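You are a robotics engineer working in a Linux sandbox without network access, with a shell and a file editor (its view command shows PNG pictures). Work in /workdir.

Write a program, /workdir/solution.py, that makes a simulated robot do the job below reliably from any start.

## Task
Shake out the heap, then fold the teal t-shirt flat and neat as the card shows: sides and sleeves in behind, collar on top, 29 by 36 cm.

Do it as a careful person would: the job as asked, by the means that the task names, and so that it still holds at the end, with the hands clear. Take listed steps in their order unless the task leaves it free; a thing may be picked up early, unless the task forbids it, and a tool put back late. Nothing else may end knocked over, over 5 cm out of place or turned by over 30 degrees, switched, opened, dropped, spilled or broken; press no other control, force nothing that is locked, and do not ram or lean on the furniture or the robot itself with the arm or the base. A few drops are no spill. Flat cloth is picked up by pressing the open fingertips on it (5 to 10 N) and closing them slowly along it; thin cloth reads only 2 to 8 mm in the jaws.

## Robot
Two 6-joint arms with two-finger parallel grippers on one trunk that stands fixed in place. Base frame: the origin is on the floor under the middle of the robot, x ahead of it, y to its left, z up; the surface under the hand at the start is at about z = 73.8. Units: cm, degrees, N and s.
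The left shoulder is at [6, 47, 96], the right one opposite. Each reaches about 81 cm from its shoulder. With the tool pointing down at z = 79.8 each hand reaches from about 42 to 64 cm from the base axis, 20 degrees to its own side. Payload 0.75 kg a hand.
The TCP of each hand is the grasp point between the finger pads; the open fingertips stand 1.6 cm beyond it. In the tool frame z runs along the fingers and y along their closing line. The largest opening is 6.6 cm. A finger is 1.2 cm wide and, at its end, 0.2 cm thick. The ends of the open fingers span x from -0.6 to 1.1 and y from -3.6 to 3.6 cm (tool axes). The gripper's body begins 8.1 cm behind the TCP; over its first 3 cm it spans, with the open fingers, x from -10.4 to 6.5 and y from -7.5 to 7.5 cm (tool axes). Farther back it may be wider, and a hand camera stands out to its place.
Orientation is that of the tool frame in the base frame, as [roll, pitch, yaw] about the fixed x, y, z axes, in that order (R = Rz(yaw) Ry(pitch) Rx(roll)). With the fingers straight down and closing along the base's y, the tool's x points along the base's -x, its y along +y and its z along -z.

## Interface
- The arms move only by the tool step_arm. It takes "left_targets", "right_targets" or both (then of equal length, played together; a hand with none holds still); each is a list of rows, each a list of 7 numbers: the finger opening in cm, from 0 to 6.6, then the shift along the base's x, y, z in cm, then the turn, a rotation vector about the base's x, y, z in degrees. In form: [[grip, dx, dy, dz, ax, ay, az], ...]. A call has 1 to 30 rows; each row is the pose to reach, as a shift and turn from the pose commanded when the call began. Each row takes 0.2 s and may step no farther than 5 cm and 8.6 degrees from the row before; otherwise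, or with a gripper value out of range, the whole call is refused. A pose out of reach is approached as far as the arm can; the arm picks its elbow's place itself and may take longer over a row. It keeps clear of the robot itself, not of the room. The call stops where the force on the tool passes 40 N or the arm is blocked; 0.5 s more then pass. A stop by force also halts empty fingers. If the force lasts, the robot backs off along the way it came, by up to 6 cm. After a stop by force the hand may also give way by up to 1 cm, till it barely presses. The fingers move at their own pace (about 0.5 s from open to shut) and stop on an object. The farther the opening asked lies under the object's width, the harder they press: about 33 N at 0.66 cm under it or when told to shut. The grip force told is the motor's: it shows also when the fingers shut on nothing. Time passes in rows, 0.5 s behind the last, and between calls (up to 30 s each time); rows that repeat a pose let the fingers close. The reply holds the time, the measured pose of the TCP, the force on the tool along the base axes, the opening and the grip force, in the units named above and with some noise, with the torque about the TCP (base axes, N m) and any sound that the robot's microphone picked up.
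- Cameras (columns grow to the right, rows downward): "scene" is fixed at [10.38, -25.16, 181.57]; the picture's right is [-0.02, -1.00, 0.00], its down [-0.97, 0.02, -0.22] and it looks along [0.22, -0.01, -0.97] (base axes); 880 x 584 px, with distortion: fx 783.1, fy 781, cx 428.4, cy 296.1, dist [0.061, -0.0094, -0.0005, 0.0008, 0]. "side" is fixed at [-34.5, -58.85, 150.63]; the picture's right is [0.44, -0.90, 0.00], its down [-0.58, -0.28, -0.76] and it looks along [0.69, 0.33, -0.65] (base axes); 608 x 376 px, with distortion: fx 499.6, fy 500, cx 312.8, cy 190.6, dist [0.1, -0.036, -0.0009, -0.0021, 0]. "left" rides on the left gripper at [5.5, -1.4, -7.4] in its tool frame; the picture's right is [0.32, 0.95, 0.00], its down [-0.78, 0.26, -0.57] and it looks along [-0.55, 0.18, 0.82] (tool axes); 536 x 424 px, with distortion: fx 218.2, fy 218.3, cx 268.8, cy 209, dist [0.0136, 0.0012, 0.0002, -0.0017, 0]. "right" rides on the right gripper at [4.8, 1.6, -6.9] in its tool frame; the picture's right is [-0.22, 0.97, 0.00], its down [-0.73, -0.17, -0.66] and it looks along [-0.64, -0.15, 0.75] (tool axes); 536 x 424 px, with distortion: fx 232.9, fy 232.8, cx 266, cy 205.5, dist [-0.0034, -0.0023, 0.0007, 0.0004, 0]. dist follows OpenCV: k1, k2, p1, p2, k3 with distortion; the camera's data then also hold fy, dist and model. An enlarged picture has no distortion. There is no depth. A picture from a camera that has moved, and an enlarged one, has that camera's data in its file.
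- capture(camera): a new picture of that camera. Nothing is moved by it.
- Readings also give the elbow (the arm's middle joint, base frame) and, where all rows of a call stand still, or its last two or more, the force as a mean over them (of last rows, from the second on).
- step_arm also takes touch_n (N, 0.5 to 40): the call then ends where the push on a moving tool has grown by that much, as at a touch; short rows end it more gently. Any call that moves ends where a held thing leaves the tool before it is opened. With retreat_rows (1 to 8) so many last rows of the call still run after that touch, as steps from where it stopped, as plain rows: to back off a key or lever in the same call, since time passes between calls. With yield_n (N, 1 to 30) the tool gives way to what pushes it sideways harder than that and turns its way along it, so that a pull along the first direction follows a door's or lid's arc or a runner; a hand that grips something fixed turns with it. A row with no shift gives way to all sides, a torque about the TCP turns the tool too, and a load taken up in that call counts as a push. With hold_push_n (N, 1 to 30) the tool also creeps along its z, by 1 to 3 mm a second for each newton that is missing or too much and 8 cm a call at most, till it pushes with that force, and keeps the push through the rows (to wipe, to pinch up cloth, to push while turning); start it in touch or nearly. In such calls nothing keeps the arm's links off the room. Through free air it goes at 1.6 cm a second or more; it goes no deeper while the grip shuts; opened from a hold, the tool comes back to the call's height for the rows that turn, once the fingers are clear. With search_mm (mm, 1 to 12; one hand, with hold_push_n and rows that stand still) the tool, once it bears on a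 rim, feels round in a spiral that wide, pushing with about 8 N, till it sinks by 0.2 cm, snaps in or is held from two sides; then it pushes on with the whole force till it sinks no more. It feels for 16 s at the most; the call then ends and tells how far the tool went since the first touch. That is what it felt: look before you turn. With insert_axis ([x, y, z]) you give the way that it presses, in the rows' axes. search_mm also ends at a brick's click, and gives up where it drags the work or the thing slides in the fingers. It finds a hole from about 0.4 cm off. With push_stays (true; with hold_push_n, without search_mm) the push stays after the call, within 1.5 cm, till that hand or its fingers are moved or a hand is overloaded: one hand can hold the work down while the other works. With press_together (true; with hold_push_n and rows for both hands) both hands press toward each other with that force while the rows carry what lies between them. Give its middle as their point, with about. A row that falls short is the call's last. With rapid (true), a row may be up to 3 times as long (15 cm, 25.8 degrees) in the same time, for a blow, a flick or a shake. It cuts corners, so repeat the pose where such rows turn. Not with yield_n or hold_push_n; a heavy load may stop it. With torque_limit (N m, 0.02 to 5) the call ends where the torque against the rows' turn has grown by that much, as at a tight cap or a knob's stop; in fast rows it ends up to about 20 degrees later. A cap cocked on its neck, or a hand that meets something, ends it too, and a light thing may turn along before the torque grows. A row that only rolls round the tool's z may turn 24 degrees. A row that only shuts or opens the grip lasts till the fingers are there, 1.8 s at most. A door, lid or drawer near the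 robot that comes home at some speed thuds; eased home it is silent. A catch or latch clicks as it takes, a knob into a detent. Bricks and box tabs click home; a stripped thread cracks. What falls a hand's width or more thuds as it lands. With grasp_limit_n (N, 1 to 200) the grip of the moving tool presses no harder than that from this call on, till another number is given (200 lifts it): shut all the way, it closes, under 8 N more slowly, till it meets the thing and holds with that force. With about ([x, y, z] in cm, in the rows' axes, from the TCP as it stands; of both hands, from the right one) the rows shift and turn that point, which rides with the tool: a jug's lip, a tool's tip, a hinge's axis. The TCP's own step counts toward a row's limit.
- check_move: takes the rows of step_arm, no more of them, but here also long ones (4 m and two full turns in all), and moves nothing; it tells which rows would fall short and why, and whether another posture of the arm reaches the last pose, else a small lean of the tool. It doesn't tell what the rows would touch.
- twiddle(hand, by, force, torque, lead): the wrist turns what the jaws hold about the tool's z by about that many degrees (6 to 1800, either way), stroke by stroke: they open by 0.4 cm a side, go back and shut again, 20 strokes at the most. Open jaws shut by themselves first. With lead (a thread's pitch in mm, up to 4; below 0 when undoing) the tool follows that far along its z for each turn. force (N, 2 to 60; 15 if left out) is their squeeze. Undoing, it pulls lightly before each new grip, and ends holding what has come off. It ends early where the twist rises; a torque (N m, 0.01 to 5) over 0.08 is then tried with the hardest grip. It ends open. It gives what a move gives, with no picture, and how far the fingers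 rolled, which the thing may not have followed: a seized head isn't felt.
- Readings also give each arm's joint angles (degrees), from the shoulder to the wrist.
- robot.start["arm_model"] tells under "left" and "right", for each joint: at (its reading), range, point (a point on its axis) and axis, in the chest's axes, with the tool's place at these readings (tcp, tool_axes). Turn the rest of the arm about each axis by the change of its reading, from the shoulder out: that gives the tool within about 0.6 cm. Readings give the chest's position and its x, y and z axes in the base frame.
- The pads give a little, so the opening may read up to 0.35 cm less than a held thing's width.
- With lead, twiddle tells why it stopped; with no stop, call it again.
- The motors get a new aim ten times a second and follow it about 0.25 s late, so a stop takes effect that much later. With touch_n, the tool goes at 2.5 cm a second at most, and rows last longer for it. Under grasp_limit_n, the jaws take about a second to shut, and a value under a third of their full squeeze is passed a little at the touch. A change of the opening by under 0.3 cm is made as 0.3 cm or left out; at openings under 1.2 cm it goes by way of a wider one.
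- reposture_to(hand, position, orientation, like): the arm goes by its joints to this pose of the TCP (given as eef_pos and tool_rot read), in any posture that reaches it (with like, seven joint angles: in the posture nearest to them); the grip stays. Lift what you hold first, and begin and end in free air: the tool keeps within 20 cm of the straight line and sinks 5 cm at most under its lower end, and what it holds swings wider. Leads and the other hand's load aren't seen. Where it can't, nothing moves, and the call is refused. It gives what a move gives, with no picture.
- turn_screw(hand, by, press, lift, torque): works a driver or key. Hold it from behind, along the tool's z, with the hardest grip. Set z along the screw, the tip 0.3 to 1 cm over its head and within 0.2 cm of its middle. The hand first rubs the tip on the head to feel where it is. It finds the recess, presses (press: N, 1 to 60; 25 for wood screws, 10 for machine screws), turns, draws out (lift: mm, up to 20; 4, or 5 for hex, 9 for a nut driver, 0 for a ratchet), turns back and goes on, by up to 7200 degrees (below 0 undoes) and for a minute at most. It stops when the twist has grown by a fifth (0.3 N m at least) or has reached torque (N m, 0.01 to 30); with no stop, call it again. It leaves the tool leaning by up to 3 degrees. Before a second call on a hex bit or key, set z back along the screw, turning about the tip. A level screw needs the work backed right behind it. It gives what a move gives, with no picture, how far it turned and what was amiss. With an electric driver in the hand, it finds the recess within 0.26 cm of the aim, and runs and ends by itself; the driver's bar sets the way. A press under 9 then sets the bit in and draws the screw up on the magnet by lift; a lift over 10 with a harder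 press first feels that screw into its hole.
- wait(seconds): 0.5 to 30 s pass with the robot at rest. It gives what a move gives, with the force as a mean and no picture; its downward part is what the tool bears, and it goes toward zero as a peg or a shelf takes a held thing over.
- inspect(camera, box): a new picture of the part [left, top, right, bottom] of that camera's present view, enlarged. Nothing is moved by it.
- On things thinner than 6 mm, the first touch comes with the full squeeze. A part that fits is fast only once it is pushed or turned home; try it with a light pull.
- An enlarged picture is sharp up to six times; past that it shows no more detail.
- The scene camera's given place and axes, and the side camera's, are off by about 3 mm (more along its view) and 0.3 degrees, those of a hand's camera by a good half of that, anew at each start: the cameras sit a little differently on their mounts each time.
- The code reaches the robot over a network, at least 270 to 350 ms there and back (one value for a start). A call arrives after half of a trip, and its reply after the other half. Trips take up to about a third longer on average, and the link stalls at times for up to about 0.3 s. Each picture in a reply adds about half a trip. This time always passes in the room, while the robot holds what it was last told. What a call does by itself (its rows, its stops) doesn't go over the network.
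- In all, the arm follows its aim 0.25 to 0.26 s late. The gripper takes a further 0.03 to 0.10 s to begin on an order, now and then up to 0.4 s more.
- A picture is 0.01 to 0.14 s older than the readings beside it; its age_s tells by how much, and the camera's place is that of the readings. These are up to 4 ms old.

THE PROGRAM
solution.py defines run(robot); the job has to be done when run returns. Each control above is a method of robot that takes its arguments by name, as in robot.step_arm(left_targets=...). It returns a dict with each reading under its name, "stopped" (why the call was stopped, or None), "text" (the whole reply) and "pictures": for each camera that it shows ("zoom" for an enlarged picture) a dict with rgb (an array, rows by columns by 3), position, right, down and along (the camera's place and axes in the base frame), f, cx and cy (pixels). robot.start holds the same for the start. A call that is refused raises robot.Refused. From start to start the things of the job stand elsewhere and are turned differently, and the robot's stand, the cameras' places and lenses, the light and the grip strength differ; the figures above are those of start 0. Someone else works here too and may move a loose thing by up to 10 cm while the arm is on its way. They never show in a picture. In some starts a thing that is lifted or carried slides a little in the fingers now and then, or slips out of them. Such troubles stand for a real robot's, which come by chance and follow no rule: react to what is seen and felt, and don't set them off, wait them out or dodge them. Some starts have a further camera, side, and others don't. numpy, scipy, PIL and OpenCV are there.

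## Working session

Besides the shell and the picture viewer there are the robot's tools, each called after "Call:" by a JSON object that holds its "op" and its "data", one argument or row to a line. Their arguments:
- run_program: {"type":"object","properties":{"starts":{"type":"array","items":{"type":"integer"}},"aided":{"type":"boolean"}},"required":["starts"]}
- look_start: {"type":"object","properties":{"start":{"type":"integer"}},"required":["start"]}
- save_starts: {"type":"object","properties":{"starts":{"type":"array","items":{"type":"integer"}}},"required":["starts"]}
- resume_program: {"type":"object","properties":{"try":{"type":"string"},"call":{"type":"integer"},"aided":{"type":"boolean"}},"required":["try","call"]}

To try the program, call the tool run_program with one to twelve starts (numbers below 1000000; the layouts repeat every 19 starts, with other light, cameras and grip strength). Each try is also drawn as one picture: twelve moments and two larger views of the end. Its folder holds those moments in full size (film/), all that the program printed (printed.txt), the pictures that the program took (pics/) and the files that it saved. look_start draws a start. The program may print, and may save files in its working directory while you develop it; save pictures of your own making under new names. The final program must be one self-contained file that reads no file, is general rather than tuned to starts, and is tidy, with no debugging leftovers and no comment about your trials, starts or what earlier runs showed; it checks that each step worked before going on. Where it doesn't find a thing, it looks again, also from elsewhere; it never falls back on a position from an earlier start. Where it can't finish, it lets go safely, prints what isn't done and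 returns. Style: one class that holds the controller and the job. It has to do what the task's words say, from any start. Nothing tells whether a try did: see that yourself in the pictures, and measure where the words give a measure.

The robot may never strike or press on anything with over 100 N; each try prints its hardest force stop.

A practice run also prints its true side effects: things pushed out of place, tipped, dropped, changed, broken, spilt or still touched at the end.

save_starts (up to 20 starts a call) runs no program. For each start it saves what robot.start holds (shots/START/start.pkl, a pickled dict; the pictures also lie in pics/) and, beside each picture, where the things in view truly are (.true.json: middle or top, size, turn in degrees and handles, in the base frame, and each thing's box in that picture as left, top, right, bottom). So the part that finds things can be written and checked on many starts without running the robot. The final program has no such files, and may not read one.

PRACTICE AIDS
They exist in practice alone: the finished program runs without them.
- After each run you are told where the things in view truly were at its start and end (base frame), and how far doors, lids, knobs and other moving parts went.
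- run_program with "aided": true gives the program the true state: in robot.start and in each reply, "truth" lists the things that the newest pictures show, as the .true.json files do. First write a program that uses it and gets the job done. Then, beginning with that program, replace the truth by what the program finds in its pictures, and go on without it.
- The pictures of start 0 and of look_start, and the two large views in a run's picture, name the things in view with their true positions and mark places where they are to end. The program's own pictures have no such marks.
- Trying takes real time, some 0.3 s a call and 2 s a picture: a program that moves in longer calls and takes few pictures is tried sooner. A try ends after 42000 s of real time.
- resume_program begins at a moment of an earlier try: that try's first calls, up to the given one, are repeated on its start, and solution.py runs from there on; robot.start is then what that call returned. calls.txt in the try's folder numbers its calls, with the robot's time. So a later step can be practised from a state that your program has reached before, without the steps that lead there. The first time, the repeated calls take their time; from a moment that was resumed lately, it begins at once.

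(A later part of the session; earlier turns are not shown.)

```bash
cd /workdir && cat src/b_motion.py
```

```text
    # ---------------------------------------------------------------- moving the arms

    def call(self, control, **arguments):
        reply = getattr(self.robot, control)(**arguments)
        if "left_eef_pos" in reply:
            self.reading = reply
        return reply

    def measured_pose(self, hand):
        return (np.array(self.reading[hand + "_eef_pos"], float),
                Rotation.from_euler("xyz", self.reading[hand + "_tool_rot"], degrees=True))

    def adopt_pose(self, hands):
        for hand in hands:
            self.aim[hand], self.turn[hand] = self.measured_pose(hand)

    def azimuth(self, hand, place):
        return heading(np.asarray(place)[:2] - self.shoulder[hand][:2])

    def facing(self, hand, place, turn):
        """The way that a hand would face if its fingers were brought upright."""
        azimuth = self.azimuth(hand, place)
        fingers = turn.apply(UP)
        tilt = np.degrees(np.arctan2(fingers[:2] @ along(azimuth), -fingers[2]))
        closing = (attitude(azimuth, tilt).inv() * turn).apply([0, 1.0, 0])
        return azimuth + np.degrees(np.arctan2(closing[0], closing[1]))

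    def posture(self, hand, place, fingers):
        """The angles at shoulder, elbow and wrist that put the TCP at a place, for each direction of the fingers."""
        wrist = place - HAND_LENGTH * fingers - self.shoulder[hand]
        out = np.maximum(norm(wrist[..., :2]), 1e-6)
        bend = np.arccos(np.minimum(norm(wrist) / (2 * UPPER_ARM), 1))
        slope = np.arctan2(out, wrist[..., 2])
        forearm, under = (at_height(wrist[..., :2] * (np.sin(angle) / out)[..., None], np.cos(angle))
                          for angle in (slope + bend, slope + bend + np.pi / 2))
        wrist_bend = np.arccos(np.clip((forearm * fingers).sum(-1), -1, 1)) * np.sign((under * fingers).sum(-1))
        return np.degrees([slope - bend, 2 * bend, wrist_bend])

    def reaches(self, hand, place, fingers):
        shoulder, elbow, wrist = self.posture(hand, place, fingers)
        return (shoulder < 79) & (elbow > 26) & (wrist > 17) & (wrist < 120)

    def rows_needed(self, hand, start, end, rapid):
        """How many rows a step between two poses takes. An outstretched arm is slow to lift."""
        longest, widest = (14, 20) if rapid else (4.5, 8)
        shift, out = end[0] - start[0], norm((end[0] - self.shoulder[hand])[:2])
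        before, after = (self.posture(hand, pose[0], pose[1].apply(UP))[0] for pose in (start, end))
        return 1 + int(max(norm(shift) / longest, np.degrees((end[1] * start[1].inv()).magnitude()) / widest,
                           abs(shift[2]) / np.interp(out, [50, 60], [14, 5]),
                           (before - after) / np.interp(out, [54, 60, 68], [30, 10, 5])))

    def tilts(self, hand, place, toward=None):
        """The tilts of the fingers with which a place is reached."""
        tilts = np.arange(0, np.clip(43 + 4 * (place[2] - self.table - 3), 43, 134))
        way = along(self.azimuth(hand, place) if toward is None else toward)
        fingers = at_height(np.sin(np.radians(tilts))[:, None] * way, -np.cos(np.radians(tilts)))
        tilts = tilts[self.reaches(hand, place, fingers)]
        return tilts[tilts - np.arange(len(tilts)) == tilts[0]] if len(tilts) else tilts

    def track(self, hand, legs, counts):
        """One hand's rows along the legs. Where a leg names no rotation, the fingers hang as upright as they can."""
        places, facings = [self.aim[hand]], [self.facing(hand, self.aim[hand], self.turn[hand])]
        grips, fixed = [self.grip[hand]], {0: self.turn[hand]}
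        for leg, count in zip(legs, counts):
            place, turn, grip = (*leg.get(hand, (places[-1], fixed.get(len(places) - 1))), None, None)[:3]
            if isinstance(turn, Rotation):
                fixed[len(places) - 1 + count], turn = turn, self.facing(hand, place, turn)
            places += list(np.linspace(places[-1], place, count + 1)[1:])
            facings += list(np.linspace(facings[-1], facings[-1] if turn is None else turn, count + 1)[1:])
            grip = grips[-1] if grip is None else grip
            grips += list(np.linspace(grips[-1] if min(grip, grips[-1]) > 0 else grip, grip, count + 1)[1:])
        spans = []
        for row in range(len(places)):
            place = places[row]
            for _ in range(60):
                tilts = self.tilts(hand, place)
                if len(tilts):
                    break
                place = place + 0.5 * unit((self.shoulder[hand] - place) * [1, 1, place[2] > self.shoulder[hand][2]])
            spans.append(tilts[[0, -1]] if len(tilts) else (0, 0))
            if row not in fixed:
                places[row] = place
        least, most = np.transpose(spans)
        rows = np.arange(len(places))
        tilts = np.minimum((least - 6.0 * abs(rows[:, None] - rows)).max(1), most)
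        azimuths = [self.azimuth(hand, place) for place in places]
        turns = [attitude(azimuth, tilt, facing - azimuth) for azimuth, tilt, facing in zip(azimuths, tilts, facings)]
        track, first = [], 0
        for count in counts:
            last = first + count
            start, end = (fixed.get(row, turns[row]) for row in (first, last))
            direct = first in fixed and last in fixed and (end * start.inv()).magnitude() < 0.5
            extra = [(start * turns[first].inv()).as_rotvec(), (end * turns[last].inv()).as_rotvec()]
            for row in range(first + 1, last + 1):
                share = (row - first) / count
                if direct:
                    turn = Rotation.from_rotvec(share * (end * start.inv()).as_rotvec()) * start
                else:
                    turn = Rotation.from_rotvec(extra[0] + share * (extra[1] - extra[0])) * turns[row]
                track.append((places[row], turn, grips[row]))
            first = last
        return track

    def move(self, *legs, **options):
        """Moves through legs. A leg gives hands their (place, facing or rotation, grip), and may set
        the length of a row ("step") or the least number of rows ("rows")."""
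        hands = [hand for hand in HANDS if any(hand in leg for leg in legs)]
        now = {hand: (self.aim[hand], self.facing(hand, self.aim[hand], self.turn[hand])) for hand in hands}
        counts = []
        for leg in legs:
            count = leg.get("rows", 1)
            for hand in set(hands) & set(leg):
                place, turn = (*leg[hand], None)[:2]
                facing = self.facing(hand, place, turn) if isinstance(turn, Rotation) else turn
                facing = now[hand][1] if facing is None else facing
                count = max(count, norm(place - now[hand][0]) / leg.get("step", 8), abs(facing - now[hand][1]) / 14)
                now[hand] = place, facing
            counts.append(int(np.ceil(count)))
        tracks = {hand: self.track(hand, legs, counts) for hand in hands}
        options.setdefault("rapid", "hold_push_n" not in options)
        options.setdefault("grasp_limit_n", 200)
        rows, before = [], {hand: (self.aim[hand], self.turn[hand]) for hand in hands}
        for row in range(sum(counts)):
            after = {hand: tracks[hand][row] for hand in hands}
            shift = {hand: after[hand][0] - before[hand][0] for hand in hands}
            swing = {hand: (after[hand][1] * before[hand][1].inv()).as_rotvec() for hand in hands}
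            parts = max(self.rows_needed(hand, before[hand], after[hand], options["rapid"]) for hand in hands)
            for share in np.arange(1, parts + 1) / parts:
                rows.append({hand: (before[hand][0] + share * shift[hand],
                                    Rotation.from_rotvec(share * swing[hand]) * before[hand][1],
                                    after[hand][2]) for hand in hands})
            before = after
        self.play(rows, options)

    def play(self, rows, options):
        """Sends rows to the robot, and goes on behind any row that falls short."""
        while rows:
            part = rows[:30]
            targets = {hand + "_targets": [[float(np.clip(grip, 0, OPEN)), *map(float, place - self.aim[hand]),
                                            *map(float, (turn * self.turn[hand].inv()).as_rotvec(degrees=True))]
                                           for place, turn, grip in (row[hand] for row in part)] for hand in part[0]}
            reply = self.call("step_arm", **targets, **options)
            short = dict(re.findall(r"(left|right) hand out of reach, approached as far as the arm can: rows? (\d+)",
                                    reply["text"]))
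            ended = re.findall(r"row (\d+)", reply["stopped"] or "") or list(short.values()) or [len(part)]
            done = int(np.clip(max(map(int, ended)), 1, len(part)))
            for hand, pose in part[done - 1].items():
                self.aim[hand], self.turn[hand], self.grip[hand] = pose
            astray = part[0] if reply["stopped"] else short
            self.adopt_pose(astray)
            if reply["stopped"] and "left the tool" not in reply["stopped"]:
                raise Setback(reply["stopped"])
            rows = rows[done:]
            if astray and rows:
                return self.move(*({**row, "step": 14} for row in rows[min(2, len(rows) - 1):]), **options)

    def above(self, xy, height):
        return at_height(xy, self.table + height)

    def raised(self, hand, height):
        return at_height(self.aim[hand], max(self.aim[hand][2], self.table + height))

    def lookout(self, hand):
        """Where a hand is out of the way and its camera sees the table."""
        return self.above([48, 48 * SIDE[hand] - 4], 44), attitude(-80 * SIDE[hand], 22), OPEN

    def withdraw(self, hands=HANDS):
        inward = {hand: self.aim[hand] + 0.05 * (self.shoulder[hand] - self.aim[hand]) for hand in hands}
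        return ({hand: (at_height(inward[hand], max(self.aim[hand][2], self.table + 28)),) for hand in hands},
                {**{hand: self.lookout(hand) for hand in hands}, "step": 10})

    def pair(self, centre, way, span, height, flare=0, **leg):
        """A leg with the hands span apart across the direction way, turned to that line as they took the cloth.
        With flare, the left hand turns the cloth's edge ahead of it outward."""
        for hand in HANDS:
            place = self.above(centre + SIDE[hand] * span / 2 * along(way + 90), height)
            azimuth = self.azimuth(hand, place)
            facing = way - 90 * SIDE[hand] + self.twist[hand] + flare * (hand == "left")
            leg[hand] = place, np.clip(facing, azimuth - 125, azimuth + 125)
        return leg

    def sweep(self, origin, way, *stations, flare=0):
        """Legs for both hands through (ahead of origin, height, span, step) stations."""
        return [self.pair(origin + ahead * along(way), way, span, height, flare, step=step)
                for ahead, height, span, step in stations]

    def drape(self, start, way, span, length, height):
        """Legs that trail a hanging length of cloth onto the table from start on, till the hands are down at height.
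        They run ahead of it, so that it is dragged a little and drawn out flat."""
        drops = np.linspace(0, length - height, 2 + int((length - height) / 6.2))
        stations = [(drop + LEAD * (1 - np.exp(-drop / 6)), length - drop, span, 4.5) for drop in drops]
        return [self.pair(start, way, span, length + 6, step=7), {"rows": 3}, *self.sweep(start, way, *stations)]

    # ---------------------------------------------------------------- holding cloth

    def fingertips_at(self, hand, xy, facing):
        """The pose with both fingertips on the table at xy, facing as nearly that way as reach allows."""
        azimuth = self.azimuth(hand, xy)
        for toward in np.linspace(facing, azimuth, 11):
            tilts = self.tilts(hand, self.above(xy + along(azimuth), 0.3), toward)
            if len(tilts) > 8:
                break
        turn = attitude(toward, min(tilts[0] + min(tilts[0], 3), tilts[-1]) if len(tilts) else 42)
        return self.above(xy, 0) - FINGERTIP * turn.apply(UP), turn

    def seat(self, poses, openings, stop=1.2):
        """Sets open fingers down on the table, pressing lightly. On the way each hand's camera corrects its aim."""
        def hover(height, **leg):
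            return {hand: (place + height * UP, turn, openings[hand]) for hand, (place, turn) in poses.items()} | leg

        far = max(norm((self.aim[hand] - poses[hand][0])[:2]) for hand in poses) > 8
        approach = [{hand: (place + 24 * UP, self.facing(hand, place, turn), openings[hand])
                     for hand, (place, turn) in poses.items()} | {"step": 10}, hover(stop + 7, step=6)] if far else []
        self.move(*approach, hover(stop + 3, step=3))
        poses = {hand: (place + at_height(self.offset_seen(hand, place[:2]), 0), turn) for hand, (place, turn) in poses.items()}
        self.move(hover(stop + 2), hover(stop, step=1))
        for _ in range(6):
            self.adopt_pose(poses)
            before = dict(self.aim)
            self.move({hand: (at_height(place, self.aim[hand][2]), turn) for hand, (place, turn) in poses.items()},
                      {"rows": 7}, hold_push_n=5)
            self.adopt_pose(poses)
            if all(before[hand][2] - self.aim[hand][2] < (2.0 if self.reading[hand + "_force"][2] > 3.2 else 0.3)
                   for hand in poses):
                break

    def pinch(self, spots, opening=4.0):
        """Pinches up flat cloth near its outline with one hand or both; spots gives each its (xy, facing)."""
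        for attempt in range(3):
            self.seat({hand: self.fingertips_at(hand, *spot) for hand, spot in spots.items()},
                      dict.fromkeys(spots, opening + 0.7 * attempt), 1.2 if self.touches else 2.0)
            self.touches += [(self.aim[hand] + FINGERTIP * self.turn[hand].apply(UP))[2] - 0.15 for hand in spots]
            self.table = float(np.percentile(self.touches, 25))
            self.shut({hand: -0.3 * UP for hand in spots}, 6)
            empty = [hand for hand in spots if not self.holds(hand)]
            if len(empty) != 1 or attempt == 2:
                break
            xy, facing = spots[empty[0]]
            self.look_closely(empty[0], xy)
            spots = {empty[0]: (self.rim_spot(empty[0], xy), facing)}
        self.check_hold(spots)

    def take(self, spots):
        """Pinches the shirt at a spot for each hand that is named, facing away from the shoulder."""
        arms = [np.linspace(self.shoulder[hand][:2], spots.get(hand, self.aim[hand][:2]), 30) for hand in HANDS]
        if norm(arms[0][:, None] - arms[1]).min() < 14 or any(lookup(self.access[hand], spots[hand]) < -2 for hand in spots):
            raise Setback("the shirt's corners lie out of reach")
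        self.pinch({hand: (xy, self.azimuth(hand, xy)) for hand, xy in spots.items()})

    def shut(self, shifts, rows, **options):
        """Closes seated fingers slowly, while each hand goes on by its shift, and lifts them a little."""
        goals = {hand: self.aim[hand] + shift for hand, shift in shifts.items()}
        self.move({hand: (goals[hand], self.turn[hand], 1.5) for hand in goals} | {"rows": rows},
                  {hand: (goals[hand] - 0.1 * UP, self.turn[hand], 0) for hand in goals},
                  {hand: (goals[hand] + 0.3 * UP, self.turn[hand]) for hand in goals} | {"rows": 4}, rapid=False, **options)
        self.adopt_pose(goals)
        self.move({hand: (self.aim[hand] + 5 * UP, self.turn[hand]) for hand in goals} | {"step": 1.7})
        for gentle in (12, 17, 7):
            slack = [hand for hand in goals if self.holds(hand) and self.reading[hand + "_grip_force"] < 18]
            for limit in (gentle, 200) if slack else ():
                self.move({hand: (self.aim[hand], self.turn[hand]) for hand in slack}, grasp_limit_n=limit)

    def holds(self, hand):
        return self.grip[hand] == 0 and self.reading[hand + "_gripper_width"] > 0.06

    def check_hold(self, hands=HANDS):
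        for hand in hands:
            if not self.holds(hand):
                raise Setback(f"the {hand} hand has no cloth in it")

    def note_hold(self):
        """Notes how the hands are turned to the line between them, and tells its centre, way and span."""
        line = (self.aim["left"] - self.aim["right"])[:2]
        way = wrap(heading(line) - 90)
        for hand in HANDS:
            self.twist[hand] = self.facing(hand, self.aim[hand], self.turn[hand]) - way + 90 * SIDE[hand]
        return self.aim["right"][:2] + line / 2, way, norm(line)

    def tension(self):
        line = unit(self.aim["left"] - self.aim["right"])
        return (np.array(self.reading["right_force"]) - self.reading["left_force"]) @ line / 2

    def let_go(self, out=2.0, hands=HANDS, rise=3.0):
        """Opens the hands, slips them off the cloth outward and takes them to their lookouts."""
        line = unit((self.aim["left"] - self.aim["right"]) * [1, 1, 0])
        self.move({hand: (self.aim[hand] + 0.3 * SIDE[hand] * line, self.turn[hand], 3.5) for hand in hands} | {"rows": 3},
                  {hand: (self.aim[hand] + out * SIDE[hand] * line + rise * UP,) for hand in hands} | {"step": 2},
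                  *self.withdraw(hands))

    def put_down(self):
        """Brings whatever is held back to the middle of the table, and the hands to their lookouts."""
        for hand in sorted(HANDS, key=self.holds):
            if self.holds(hand) and not self.holds(OTHER[hand]):
                self.move({hand: (self.raised(hand, 50),)}, {hand: (self.above(MIDDLE, 70), self.azimuth(hand, MIDDLE))},
                          {hand: (self.above(MIDDLE, 9),), "step": 6})
            if self.grip[hand] < OPEN or norm(self.aim[hand] - self.lookout(hand)[0]) > 3:
                self.let_go(0, [hand])
```

```bash
cd /workdir && cat src/c_vision.py; cat src/devwrap.py
```

```text
    # ---------------------------------------------------------------- seeing

    def picture(self, name, box=None):
        """A new picture, or an enlarged part of it, with how much like the shirt each of its pixels is."""
        reply = self.call("inspect", camera=name, box=box) if box else self.call("capture", camera=name)
        camera = dict(reply["pictures"]["zoom" if box else name], name=name)
        for key in ("position", "right", "down", "along"):
            camera[key] = np.asarray(camera[key], float)
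        red, blue = tints(camera["rgb"])
        if name not in self.grey:
            pixels, inside = project(camera, self.above(GRID[120:320:4, 200:360:4], 0))
            self.grey[name] = [float(np.percentile(sample(tint, pixels[inside]), 60)) for tint in (red, blue)]
        camera["red"], camera["blue"] = red - self.grey[name][0], blue - self.grey[name][1]
        threshold = np.interp(camera["rgb"][..., 1], [170, 230], [0.24, 0.13])
        camera["teal"] = np.clip(-1.9 - 2.4 * camera["red"] / threshold, 0, 1) * (abs(camera["blue"]) < 0.25) * (red < -0.05)
        return camera

    def view(self, camera, points, skew=None):
        """Pixels of points in a picture, and whether it shows them unhidden by the robot."""
        name = camera["name"]
        if name in HANDS:
            tcp, turn = self.measured_pose(name)
            skew = self.camera_skew[name] if skew is None else skew
            points = tcp + (points - tcp) @ Rotation.from_rotvec(skew, degrees=True).as_matrix()
        pixels, seen = project(camera, points)
        rays = points - camera["position"]
        rays /= norm(rays)[..., None]
        if name in HANDS:
            eye, rays = turn.inv().apply(camera["position"] - tcp), rays @ turn.as_matrix()
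            gap = self.reading[name + "_gripper_width"] / 2
            for plane, end in ((2.2, -2.5), (1.2, 2.1), (-0.9, 2.1), (-2.2, -2.5)):
                hit = eye + rays * (plane - eye[0]) / np.minimum(rays[..., :1], -1e-3)
                aside, ahead = abs(hit[..., 1]) - gap, hit[..., 2]
                seen &= ~((ahead < end) & (aside > -0.4) & (aside < 2 - 0.6 * ahead)) & (ahead > -7)
        else:
            for hand in HANDS:
                tcp, turn = self.measured_pose(hand)
                elbow, wrist = np.array(self.reading[hand + "_elbow"]), tcp - HAND_LENGTH * turn.apply(UP)
                links = [(self.shoulder[hand], elbow, 7), (elbow, (4 * elbow + wrist) / 5, 6), (elbow, wrist, 4), (wrist, tcp, 4.5),
                         (tcp + turn.apply([-5, 0, -10]), tcp + turn.apply([1, 0, -10]), 7.5)]
                for start, end, radius in links:
                    for ball in np.linspace(start, end, 2 + int(norm(end - start) / radius)) - camera["position"]:
                        seen &= ball @ ball - (rays @ ball) ** 2 > radius ** 2
        return pixels, seen

    def align(self, camera, shirt, known):
        """Finds by how much a hand's camera is turned, from the outline that the scene camera knows."""
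        near = known & (cv2.dilate(shirt.astype(np.uint8), disc(10)) > 0) & (self.on_table > 1)
        points, wanted = self.above(GRID[::4, ::4][near[::4, ::4]], 0.8), shirt[::4, ::4][near[::4, ::4]]
        skew = self.camera_skew[camera["name"]]
        for blur in (12, 4, 1.5):
            teal = cv2.GaussianBlur(camera["teal"], (0, 0), blur)
            seen = self.view(camera, points, skew)[1]

            def misfit(trial):
                return np.append(sample(teal, self.view(camera, points[seen], trial)[0]) - wanted[seen], 0.3 * trial)

            skew = optimize.least_squares(lambda trial: misfit(trial - 100), skew + 100, diff_step=1e-3, max_nfev=12).x - 100
        self.camera_skew[camera["name"]] = skew

    def survey(self, names=("scene", *HANDS), height=0.6):
        """Maps the shirt with the scene camera, and with the hands' cameras where that one sees nothing."""
        points = self.above(GRID, height)
        shirt, known, pale = np.zeros((3, *MAP_SHAPE), bool)
        self.colours, steepest = np.zeros((*MAP_SHAPE, 3), np.uint8), np.zeros(MAP_SHAPE)
        for name in names:
            camera = self.picture(name)
            if name in HANDS and shirt.sum() > 600 * MAP_SCALE ** 2:
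                self.align(camera, shirt, steepest > 1)
            pixels, seen = self.view(camera, points, None if "scene" in names else np.zeros(3))
            rays = camera["position"] - points
            steep = seen * (rays[..., 2] / norm(rays) + (name == "scene")) * (GRID[..., 0] > PLATE_FRONT + 3)
            better = steep > np.maximum(steepest, 0.45)
            shirt[better] = sample(camera["teal"], pixels[better]) > 0.5
            self.colours[better] = cv2.remap(camera["rgb"], pixels.astype(np.float32), None, cv2.INTER_LINEAR)[better]
            green = self.colours[shirt & better, 1]
            pale[better] = self.colours[better, 0] > (1.1 * np.median(green) if len(green) else 255)
            steepest[better], known = steep[better], known | better
        whole = cv2.morphologyEx((shirt & (self.off_card > -1)).astype(np.uint8), cv2.MORPH_CLOSE, disc(1.0))
        hidden = ~known & (cv2.dilate(whole, disc(6)) > 0)
        self.shirt, self.known = largest(ndimage.binary_fill_holes(largest(whole) | hidden) & known), known
        self.lettering = self.shirt & pale

    def look_closely(self, hand, xy):
        """Maps the shirt round xy with an empty hand's own camera."""
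        azimuth = self.azimuth(hand, xy)
        self.move({hand: (self.raised(hand, 12), None, OPEN), "step": 4},
                  {hand: (self.above(xy - 13 * along(azimuth), 15), azimuth)}, {"rows": 2})
        self.survey([hand])

    def offset_seen(self, hand, xy):
        """How far off its mapped place the outline round xy lies, as the hand above it sees it."""
        camera = self.picture(hand)
        near = xy + np.mgrid[-8:8.1:0.4, -8:8.1:0.4].reshape(2, -1).T
        pixels, seen = self.view(camera, self.above(near, 0.5), np.zeros(3))
        seen &= (lookup(self.known, near) > 0.9) & (lookup(self.on_table, near) > 0)
        weights = np.exp(-norm(near[seen] - xy) ** 2 / 32)
        shifts = np.mgrid[-4:4.1:0.2, -4:4.1:0.2].reshape(2, -1).T
        misfit = abs(lookup(self.shirt, near[seen] - shifts[:, None]) - sample(camera["teal"], pixels[seen])) @ weights
        self.offsets.append(shifts[np.argmin(misfit + 2.5 * norm(shifts) ** 2)])
        return self.offsets[-1]

    def corner(self, cost, scale=3):
        """The place on the outline that is the sharpest, at that scale, for its cost."""
        rim = self.shirt & ndimage.binary_dilation(self.known & ~self.shirt)
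        if not rim.any():
            raise Setback("the shirt's outline was not found")
        cut_off = self.shirt & ndimage.binary_dilation(~self.known)
        hidden = ~self.known & (cv2.dilate(cut_off.astype(np.uint8), disc(8)) > 0)
        filled = cv2.GaussianBlur((self.shirt | hidden).astype(np.float32), (0, 0), scale * MAP_SCALE)[rim]
        return GRID[rim][np.argmin(filled + cost(GRID[rim]))]

    def inside(self, tip, depth=2.8):
        """Where to pinch the shirt at a place on its outline."""
        return tip + depth * unit(GRID[self.shirt & (norm(GRID - tip) < 5)].mean(0) - tip)

    def rim_spot(self, hand, xy, depth=2.8):
        """Where a hand can pinch the corner near xy."""
        tip = self.corner(lambda places: 0.04 * norm(places - xy) + shortfall(lookup(self.access[hand], places), 0, 0.05))
        return self.inside(tip, depth)

    def find_tip(self, hand):
        """The shirt's nearest point that is seen."""
        points = GRID[self.shirt & (self.access[hand] > 0)]
        return points[np.argmin(points[:, 0])] if len(points) else None

    def is_hem(self, left, right):
        """Whether the shirt lies as a flat oblong behind these two corners. Its edge may sag between them."""
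        width = norm(left - right)
        local = np.mgrid[-9:14, -30:31].reshape(2, -1).T
        ahead, within = local[:, 0], width / 2 - abs(local[:, 1])
        places = (left + right) / 2 + local @ frame(heading(left - right) - 90)
        inner = places[np.minimum(ahead, within) > 2.5]
        outer = places[(np.minimum(ahead + 0.15 * within, within) < -2.5) & (ahead < 10)]
        return (-9.5 < width - HEM_WIDTH < 2.5 and lookup(self.shirt, outer).mean() < 0.04
                and lookup(self.shirt, inner).mean() > max(lookup(self.known, inner).mean() - 0.015, 0.85))

    def shows_print(self):
        return self.lettering.sum() > 25 * MAP_SCALE ** 2

    def find_print(self, way):
        """The middle of the print's top edge and the direction from collar to hem, which is roughly way."""
        points = GRID[self.lettering & largest(cv2.dilate(self.lettering.astype(np.uint8), disc(1.0)))]
        if len(points) < 30 * MAP_SCALE ** 2:
            return None

        def crispness(trial):
            profile = np.histogram((points - points.mean(0)) @ along(trial), np.arange(-12, 12, 0.02))[0]
            return np.sum(ndimage.gaussian_filter1d(profile.astype(float), 12, order=1) ** 2)

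        way = max(way + np.arange(-30, 30, 0.5), key=crispness)
        down, across = frame(way) @ points.T
        top = np.percentile(down, 3)
        ends = np.percentile(across[down < top + 4], [1, 99])
        return [top, ends.mean()] @ frame(way), way

    def find_collar(self, origin, way):
        """The middle of the collar and whether it lies smooth, from the two dark arcs that border its band above the print."""
        light = cv2.GaussianBlur(np.log(self.colours[..., 1] + np.float32(4)), (0, 0), 0.8)
        trials = np.mgrid[-10.8:-8.7:0.2, -8:8.1:1, -12:13:4, 0.78:1.01:0.07].reshape(4, -1, 1, 1)
        arcs = (np.array([[-2.6], [-1.8], [-0.9], [0], [0.8]]) + COLLAR_DEPTH) * np.exp(1j * np.radians(np.arange(-66, 67, 3)))
        arcs = (arcs.real - COLLAR_DEPTH + 1j * trials[3] * arcs.imag) * np.exp(1j * np.radians(trials[2]))
        arcs = (arcs + trials[0]) * np.exp(1j * np.radians(way + trials[1]))
        places = origin + np.stack([arcs.real, arcs.imag], -1)
        darkness = np.clip(np.diff(lookup(light, places), 2, axis=1)[:, ::2], -0.1, 0.1)
        best = darkness.mean((1, 2)).argmax()
        return places[best, 1, [0, -1]].mean(0), np.sort(darkness[best].mean(0).reshape(5, -1).mean(1))[:2].mean() > 0.016

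    def reach_of_cloth(self, start, way):
        """How far the shirt goes on from start in the direction way."""
        steps = np.arange(0, 60, 0.1)
        return float(steps[np.argmax(lookup(self.shirt, start + steps[:, None] * along(way)) < 0.5)])

    def relief(self):
        """Places on the folded shirt and how far each stands up over its usual level, from its weave as two cameras see it."""
        def enlarged(name):
            camera = self.picture(name)
            pixels = self.view(camera, self.above(GRID[self.shirt], 2))[0]
            box = np.clip([pixels.min(0) - 12, pixels.max(0) + 12], 0, camera["rgb"].shape[1::-1])
            camera = self.picture(name, [int(limit) for limit in box.flat])
            return camera | {"cloth": ndimage.binary_fill_holes(camera["teal"] > 0.5).astype(np.uint8)}

        centre = GRID[self.shirt].mean(0)
        grid = centre + np.moveaxis(np.mgrid[-21:21:0.1, -23:23:0.1], 0, -1)
        fixed, facing, levels = enlarged("scene"), self.azimuth("left", centre), np.arange(-0.5, 7, 0.1)
        cloth = ndimage.binary_erosion((lookup(self.shirt, grid) > 0.5) & project(fixed, self.above(grid, 6))[1], iterations=6)
        for back, height, tilt in ((26, 44, 17), (16, 40, 8), (22, 34, 18)):
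            self.move({"left": (self.above(centre - back * along(facing), height), attitude(facing, tilt))}, {"rows": 2})
            camera = turned_to_match(enlarged("left"), fixed, self.above(grid, 2.5), cloth)
            likeness = np.array([cv2.GaussianBlur(weave(fixed, points) * weave(camera, points), (0, 0), 6)
                                 for points in (self.above(grid, level) for level in levels)])
            heights = levels[likeness.argmax(0)]
            sure = cloth & (likeness.max(0) > 0.3) & (ndimage.morphological_gradient(heights, 3) < 0.35)
            labels = ndimage.label(sure)[0]
            sure &= np.bincount(labels.flat)[labels] > 700
            if sure.sum() > 0.6 * cloth.sum():
                return grid[sure], heights[sure] - np.median(heights[sure])
        return None

    def find_edge(self, cameras, start, ways):
        """Finds an edge that passes near start, as (x, y, way), with the bluish table top to its right."""
        offsets, lengths = np.arange(-18, 18, 0.5), np.arange(3, 60, 1.0)
        right = along(ways - 90)[:, None, None]
        line = start + offsets[:, None, None] * right + lengths[:, None] * along(ways)[:, None, None]
        for camera in cameras:
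            cool = cv2.GaussianBlur(camera["blue"] - camera["red"] / 2, (0, 0), 1)
            cloth = cv2.dilate(camera["teal"], np.ones((7, 7)))
            (inner, seen), (outer, also) = (self.view(camera, self.above(line + aside * right, 0)) for aside in (1, -1))
            seen &= also & (sample(cloth, inner) + sample(cloth, outer) < 0.2) & (sample(cool, inner) > -0.06)
            score = (np.clip(sample(cool, inner) - sample(cool, outer), -0.05, 0.05) * seen).sum(2) / 0.05
            score = ndimage.uniform_filter1d(score, 3, axis=1)
            if score.max() > 8:
                turn, shift = np.unravel_index(score.argmax(), score.shape)
                return np.append(start + offsets[shift] * along(ways[turn] - 90), ways[turn])
        raise Setback("an edge of the table was not found")

    def find_card(self, cameras):
        """Finds the card as (far end of its foot, heading of its foot), in scene pictures with the arm in several places."""
        cream = np.max([card_likeness(camera) for camera in cameras], 0)
        back, rise = (a.ravel() for a in np.meshgrid(np.arange(-3.5, CARD_WIDTH, 2.0), np.arange(-0.17, 1, 0.08)))
        sign = np.where((back > 0) & (rise > 0), 1, -1)

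        def score(trials):
            foot, way = trials[:, None, :2], trials[:, None, 2]
            xy = foot - back[:, None] * along(way) + (rise * CARD_DEPTH)[:, None] * along(way - 90)
            pixels, seen = project(cameras[0], self.above(xy, rise * CARD_HEIGHT))
            return (sample(cream, pixels) * sign * seen).sum(1)

        best = np.array([48.0, -40.0, 45.0])
        for steps, reach in (((2.5, 2.5, 5), 9), ((0.6, 0.6, 1.2), 5)):
            trials = best + (np.indices([2 * reach + 1] * 3).reshape(3, -1).T - reach) * steps
            scores = score(trials)
            best = trials[scores.argmax()]
        if scores.max() < 15:
            raise Setback("the card was not found")
        return best

    def map_table(self):
        """Maps how far each place is inside the table's edge, off the card, and within each hand's access."""
        self.on_table = np.min([(GRID - edge[:2]) @ along(edge[2] - 90) for edge in self.edges], 0)
        foot, axes = self.card[:2], np.array([-along(self.card[2]), along(self.card[2] - 90)])
        outside = abs((GRID - foot) @ axes.T - [CARD_WIDTH / 2, 7]) - [CARD_WIDTH / 2, 7]
        self.off_card = norm(np.maximum(outside, 0)) + np.minimum(outside.max(-1), 0)

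        def off_board(xy, height):
            local, slope = at_height((xy - foot) @ axes.T, height), np.array([0, CARD_DEPTH, CARD_HEIGHT])
            nearest = np.clip(local @ slope / (slope @ slope), 0, 1)[..., None] * slope
            nearest[..., 0] = np.clip(local[..., 0], 0, CARD_WIDTH)
            return norm(local - nearest)

        self.access = {}
        for hand in HANDS:
            offset = GRID - self.shoulder[hand][:2]
            out = np.maximum(norm(offset), 1)
            tilt = np.radians(np.clip((out - 52) * 2.1, 0, 42))
            margins = [TABLE_REACH - out, out - 28, self.on_table - 2,
                       GRID[..., 0] - np.maximum(NEAREST, 6 + 0.37 * abs(offset[..., 1]))]
            for up_hand, up_arm, radius in ((0, 0, 4), (12, 0, 9), (21, 0, 5), (21, 7, 3)):
                xy = GRID - offset * ((up_hand * np.sin(tilt) + up_arm) / out)[..., None]
                margins.append(off_board(xy, up_hand * np.cos(tilt) + 0.45 * up_arm) - radius)
            self.access[hand] = np.min(margins, 0)

    def find_room(self):
        """Finds the table's edges and the card. Each time it is called, the hands look from another place."""
        shift = next(self.viewpoints)
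        place, turn, grip = self.lookout("left")
        self.move(self.withdraw()[0], {"left": (place - [abs(shift), shift, 0], turn, grip),
                                       "right": (self.above([12 + shift, -18], 40), 80.0), "step": 10})
        cameras = [self.picture("scene"), self.picture("left")]
        left = self.find_edge(cameras, np.array([PLATE_FRONT, 0]), np.arange(25, 66, 1.0))
        far = self.find_edge(cameras, left[:2] + TABLE_WIDTH * along(left[2]), left[2:] - 90)
        self.edges = left, far, left + [*TABLE_WIDTH * along(left[2] - 90), 180]
        self.move(self.withdraw()[1])
        self.card = self.find_card([cameras[0], self.picture("scene")])
        self.in_view = project(cameras[0], self.above(GRID, 2))[1]
        self.map_table()

    def best_place(self, usual, cost):
        """The place and direction near the usual (x, y, way) that suit a lay best. The cost is given a
        function that turns (ahead, left) offsets into places, for all candidates at once."""
        changes = np.mgrid[-12:13, -14:15, -20:21:2].reshape(3, -1).T
        centre, way = usual[:2] + changes[:, :2] * 1.0, usual[2] + changes[:, 2] * 1.0
        costs = cost(lambda ahead, left: centre + ahead * along(way) + left * along(way + 90))
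        best = np.argmin(costs + changes ** 2 @ [0.03, 0.03, 0.01])
        return centre[best], way[best]



import time as _time, pickle as _pickle


_LOG = open("log.txt", "w", buffering=1)
_print = print


def print(*a):
    _print(*a, file=_LOG)
    if not str(a[0]).startswith(("#", ">", "<", "STATE", "  ")):
        _print(*a)


def to_px(xy):
    return tuple(int(round(v)) for v in ((MAP_CORNER - np.asarray(xy)[:2]) * MAP_SCALE)[::-1])


class Dev(ShirtFolder):
    KEEP = ("table", "touches", "offsets", "grey", "camera_skew", "edges", "card", "twist")

    def __init__(s, robot):
        s.n, s.t0, s.truth, s.robot, s.im = 0, _time.time(), None, robot, None
        s.note(robot.start)
        if "left_eef_pos" not in robot.start:
            robot.start.update(robot.wait(seconds=0.5)); s.n += 1
        super().__init__(robot)

    def restore(s, st):
        s.n += st.pop("n")
        s.__dict__.update(st); s.card = np.array(s.card); s.edges = np.array(s.edges); s.camera_skew = {h: np.array(v) for h, v in s.camera_skew.items()}
        s.map_table(); s.in_view = np.ones(MAP_SHAPE)
        for h in HANDS:
            w = s.reading[h + "_gripper_width"]; s.grip[h] = 0 if w < 1.3 else min(OPEN, w)

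    def state(s):
        plain = lambda v: {k: plain(x) for k, x in v.items()} if isinstance(v, dict) else None if v is None else np.round(v, 3).tolist()
        print("STATE", {"n": s.n, **{k: plain(getattr(s, k)) for k in s.KEEP}})

    def note(s, r):
        for t in r.get("truth") or []:
            if "shirt" in t["name"]:
                s.truth = t

    def call(s, name, **k):
        t = _time.time()
        assert t - s.t0 < 7800, "out of real time"
        r = super().call(name, **k)
        s.n += 1
        s.note(r)
        msg = "#%d %s %.0f/%.0f" % (s.n, k.get("camera", name), _time.time() - t, _time.time() - s.t0)
        if "left_eef_pos" in r:
            msg += " t=%.1f" % r["clock"]
            for h in HANDS:
                if h + "_targets" in k:
                    f = lambda v: " ".join("%.1f" % x for x in v)
                    msg += " | %s [%s] e[%s] F[%s] w%.2f g%.0f" % (h[0], f(r[h + "_eef_pos"]), f(r[h + "_eef_pos"] - s.aim[h] - k[h + "_targets"][-1][1:4]), f(r[h + "_force"]), r[h + "_gripper_width"], r[h + "_grip_force"])
        if name in ("capture", "inspect"):
            key = k["camera"] if name == "capture" else "zoom"
            _pickle.dump(({k: v for k, v in s.reading.items() if k not in ("pictures", "text")}, s.truth, {k: getattr(s, k) for k in s.KEEP},
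                          {**r["pictures"][key], "rgb": cv2.imencode(".jpg", r["pictures"][key]["rgb"][..., ::-1], [1, 96, cv2.IMWRITE_JPEG_SAMPLING_FACTOR, cv2.IMWRITE_JPEG_SAMPLING_FACTOR_444])[1]}),
                         open("cap_%03d_%s.pkl" % (s.n, key), "wb"))
        extra = [l for l in r["text"].split("\n") if not l.startswith(("left_", "right_", "chest", "clock", "taken", "stops so far", "left joints", "right joints"))]
        print(msg, *(["!!"] + extra if any(extra) else []))
        return r

    def survey(s, *a, **k):
        super().survey(*a, **k)
        s.im = s.colours[..., ::-1].copy(); s.imname = "dbg_%03d.jpg" % s.n
        for m, c in ((s.shirt, (0, 255, 255)), (s.on_table > 0, (0, 0, 255)), (s.off_card < 0, (0, 0, 255))):
            cv2.drawContours(s.im, cv2.findContours(m.astype(np.uint8), cv2.RETR_LIST, cv2.CHAIN_APPROX_NONE)[0], -1, c, 1)
        if s.truth:
            print("   TRUTH", s.truth["own_corners"], "neck", s.truth["neck"], "open", s.truth["lies_open"], "top", s.truth["top_z"])
            for name, p in zip("HhSsN", s.truth["own_corners"] + [s.truth["neck"]]):
                cv2.circle(s.im, to_px(p), 2, (255, 0, 255), -1); cv2.putText(s.im, name, to_px(p), 0, 0.5, (255, 0, 255), 1)
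        cv2.imwrite(s.imname, s.im)
        s.state()

    def mark(s, pts, colour=(0, 0, 255), closed=None):
        if s.im is None:
            return
        if closed is None:
            for p in pts:
                cv2.circle(s.im, to_px(p), 5, colour, 1)
        else:
            cv2.polylines(s.im, [np.array([to_px(p) for p in pts])], closed, colour, 1)
        cv2.imwrite(s.imname, s.im)

    def corner(s, *a):
        out = super().corner(*a); s.mark([out], (255, 255, 255)); print("< corner", out.round(1).tolist())
        return out

    def seat(s, poses, *a, **k):
        s.mark([p + FINGERTIP * R.apply(UP) for p, R in poses.values()])
        return super().seat(poses, *a, **k)

    def shut(s, shifts, rows, **k):
        if k: print("  LEFT"); s.picture("left"); s.picture("right")
        super().shut(shifts, rows, **k)
        if k: s.picture("left"); s.picture("right"); print("  GRIP", BALANCE, [v.round(1).tolist() for v in shifts.values()], [s.reading[h + "_gripper_width"] for h in HANDS])

    def lay_sides(s, edge, way, span, plan):
        print("> lay_sides", plan.round(1))
        super().lay_sides(edge, way, span, plan)

    def draw_smooth(s):
        print("> draw_smooth"); s.picture("right"); s.picture("left"); a = s.aim["right"]
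        super().draw_smooth()
        print("< draw_smooth %.1f" % norm(s.aim["right"] - a)); s.picture("right"); s.picture("left")


def _trace(name):
    def f(s, *a, **k):
        short = lambda v: np.round(v, 2).tolist() if isinstance(v, (np.ndarray, float)) and np.size(v) < 9 else [short(x) for x in v] if isinstance(v, (tuple, list)) else {k: short(x) for k, x in v.items()} if isinstance(v, dict) and len(v) < 9 else v if isinstance(v, (str, int, bool, np.bool_, type(None))) else "."
        if name not in QUIET:
            print(">", name, *short(a))
        out = getattr(ShirtFolder, name)(s, *a, **k)
        if out is not None:
            print("<", name, short(out))
        return out
    setattr(Dev, name, f)


QUIET = ("tension", "best_place", "offset_seen", "reach_of_cloth", "note_hold", "find_print", "is_hem", "find_tip")
for _n in [n for n in vars(ShirtFolder) if n not in vars(Dev) and not n.startswith("_") and n not in "raised shows_print posture rows_needed measured_pose adopt_pose azimuth facing reaches tilts track move play above lookout withdraw pair fingertips_at shut holds check_hold span picture view align find_edge find_card map_table find_shirt let_go sweep drape look_at_front lay_sides_ rim_spot inside take reach_of_cloth".split()]:
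    _trace(_n)


def run(robot):
    s = Dev(robot)
    if RESUME:
        s.restore(RESUME)
    try:
        exec(SCRIPT, {**globals(), "s": s})
    except Exception as e:
        import traceback
        print("  ", traceback.format_exc())
        print("EXC", repr(e)[:200], [f.name for f in traceback.extract_tb(e.__traceback__) if f.name != "f"][2:])
```

```bash
cd /workdir && diff -r src_069 src; cat dev/ed.py; cat build.py
```

```text
diff -r src_069/a_head.py src/a_head.py
38c38
< FRONTS = np.array([28.8, 24.6])    # cloth between each hand and the far side's fold
---
> FRONTS = np.array([28.8, 23.9])    # cloth between each hand and the far side's fold
diff -r src_069/c_vision.py src/c_vision.py
39,40c39,40
<                 links = [(self.shoulder[hand], elbow, 7), (elbow, wrist, 5.5), (wrist, tcp, 5),
<                          (tcp + turn.apply([-5, 0, -10]), tcp + turn.apply([1, 0, -10]), 8.5)]
---
>                 links = [(self.shoulder[hand], elbow, 7), (elbow, (4 * elbow + wrist) / 5, 6), (elbow, wrist, 4), (wrist, tcp, 4.5),
>                          (tcp + turn.apply([-5, 0, -10]), tcp + turn.apply([1, 0, -10]), 7.5)]
42c42
<                     for ball in np.linspace(start, end, 2 + int(norm(end - start) / 6)) - camera["position"]:
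---
>                     for ball in np.linspace(start, end, 2 + int(norm(end - start) / radius)) - camera["position"]:
105,106c105
<         bare = self.known & ~self.shirt
<         rim = self.shirt & ndimage.binary_dilation(bare)
---
>         rim = self.shirt & ndimage.binary_dilation(self.known & ~self.shirt)
109c108,110
<         filled = 1 - cv2.GaussianBlur(bare.astype(np.float32), (0, 0), scale * MAP_SCALE)[rim]
---
>         cut_off = self.shirt & ndimage.binary_dilation(~self.known)
>         hidden = ~self.known & (cv2.dilate(cut_off.astype(np.uint8), disc(8)) > 0)
>         filled = cv2.GaussianBlur((self.shirt | hidden).astype(np.float32), (0, 0), scale * MAP_SCALE)[rim]
diff -r src_069/d_unfold.py src/d_unfold.py
116c116
<         return way, span, ends
---
>         return heading(ends["left"] - ends["right"]) - 90, span, ends
121c121
<             ahead = places @ along(way) - min(end @ along(way) for end in ends.values())
---
>             ahead = (places - ends["left"]) @ along(way)
127,128c127,128
<     def free_sleeve(self, hand, span, ends):
<         """For a hand that holds the collar: trails the shirt down to its last bit, which drags a sleeve out from under it."""
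---
>     def drag_out_tip(self, span, ends, beside=None):
>         """Trails a shirt that hangs short down to its last bit, which drags its tips out from under it. Tells one of them."""
132c132
<         return self.free_tip(way, ends, hand)
---
>         return self.free_tip(way, ends, beside)
140c140
<             low = min(end @ along(way) for end in ends.values()) - 9
---
>             low = ends["left"] @ along(way) - 9
146c146,149
<             tip = self.free_tip(way, ends)
---
>             tip, tangled = self.free_tip(way, ends), False
>             if tip @ along(way) > low + 4.5 or max(lookup(self.access[hand], tip) for hand in HANDS) < 1:
>                 tip = self.drag_out_tip(span, ends)
>                 tangled = tip @ along(way) > low - 1
148d150
<             tangled = tip @ along(way) > low + 4.5
151c153
<                 hand, tip, tangled = other, self.free_sleeve(other, span, ends), True
---
>                 hand, tip, tangled = other, self.drag_out_tip(span, ends, other), True
diff -r src_069/devwrap.py src/devwrap.py
48c48
<         assert t - s.t0 < 8300, "out of real time"
---
>         assert t - s.t0 < 7800, "out of real time"
105,110d104
<         if plan is FRONTS:
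<             s.move(*s.sweep(edge, way, (-9, 55, span, 7), flare=FLARE), {"rows": 2})
<             s.picture("left"); t = s.truth; L, R = (np.array(s.reading[h + "_eef_pos"]) for h in HANDS)
<             loc = lambda p: [*np.round(frame(way) @ (np.array(p) - R)[:2], 1).tolist(), round(p[2] - R[2], 1)]
<             if t: print("  X hang %.1f" % span, "L", *loc(L), "| hems", *loc(t["own_corners"][0]), ",", *loc(t["own_corners"][1]), "| sleeve", *loc(t["own_corners"][3]))
<             s.picture("right")
112,119c106,110
<         if "side" in s.robot.start["pictures"]:
<             print("  SNAP")
<             pts = s.above(edge + np.array([[-8, 21], [-8, -21], [33, 21], [33, -21]]) @ frame(way), 2)
<             for name in ("scene", "side"):
<                 cam = {k: np.asarray(v) if isinstance(v, list) else v for k, v in s.robot.start["pictures"][name].items()}
<                 px = project(cam, pts)[0]; H, W = cam["rgb"].shape[:2]
<                 with contextlib.suppress(s.robot.Refused):
<                     s.call("inspect", camera=name, box=[int(v) for v in np.clip([*px.min(0), *px.max(0)], 0, [W, H, W, H])])
---
> 
>     def draw_smooth(s):
>         print("> draw_smooth"); s.picture("right"); s.picture("left"); a = s.aim["right"]
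>         super().draw_smooth()
>         print("< draw_smooth %.1f" % norm(s.aim["right"] - a)); s.picture("right"); s.picture("left")
diff -r src_069/e_fold.py src/e_fold.py
72c72
<         ends = 49.4 - 2 * fronts
---
>         ends = np.array([49.4, 48.5]) - 2 * fronts
79a80,89
>     def draw_smooth(self):
>         """Draws the right hand back till the front has no slack left beside the collar."""
>         self.survey(["scene"], 1.5)
>         way = heading(self.aim["left"] - self.aim["right"])
>         found = self.find_print(way)
>         if found:
>             held = (self.measured_pose("right")[0][:2] - np.mean(self.offsets, 0) - found[0]) @ along(found[1] + 90)
>             back = at_height(np.clip(HELD_LINE - 0.6 - held, 0, 3) * along(way + 90), 0)
>             self.move({"right": (self.aim["right"] + back, self.turn["right"]), "step": 0.8}, {"rows": 1})
> 
109a120
>             self.draw_smooth()
A,B,C,D,F,Z,W=('/workdir/src/'+n for n in ('a_head.py','b_motion.py','c_vision.py','d_unfold.py','e_fold.py','z_tail.py','devwrap.py'))
def sub(p,a,b,n=1):
    s=open(p).read(); assert a in s,(p,a); open(p,'w').write(s.replace(a,b) if n==0 else s.replace(a,b,n))
def cut(p,start,end,new):
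    s=open(p).read(); a=s.index(start); b=s.index(end,a+1) if end else len(s); open(p,'w').write(s[:a]+new+s[b:])
"""build.py final | build.py dev [SCRIPT [RUN CALL]]"""
import sys, glob, re, os
core=''.join(open(f).read() for f in sorted(glob.glob('/workdir/src/?_*.py')))
open('/workdir/dev/core.py','w').write(core)
if sys.argv[1]=='dev':
    script=sys.argv[2] if len(sys.argv)>2 else 's.work()'
    if os.path.exists(script): script=open(script).read()
    st=None
    if len(sys.argv)>3:
        L=[eval(l[6:]) for l in open('/workdir/runs/%s/log.txt'%sys.argv[3]) if l.startswith('STATE')]
        n=int(sys.argv[4]); st=([l for l in L if l['n']<=n] or L[:1])[-1]; st['n']=n
    core+=open('/workdir/src/devwrap.py').read()+'\n\nRESUME = %r\nSCRIPT = %r\n'%(st,script)
if sys.argv[1]!='core': open('/workdir/solution.py','w').write(core)
```

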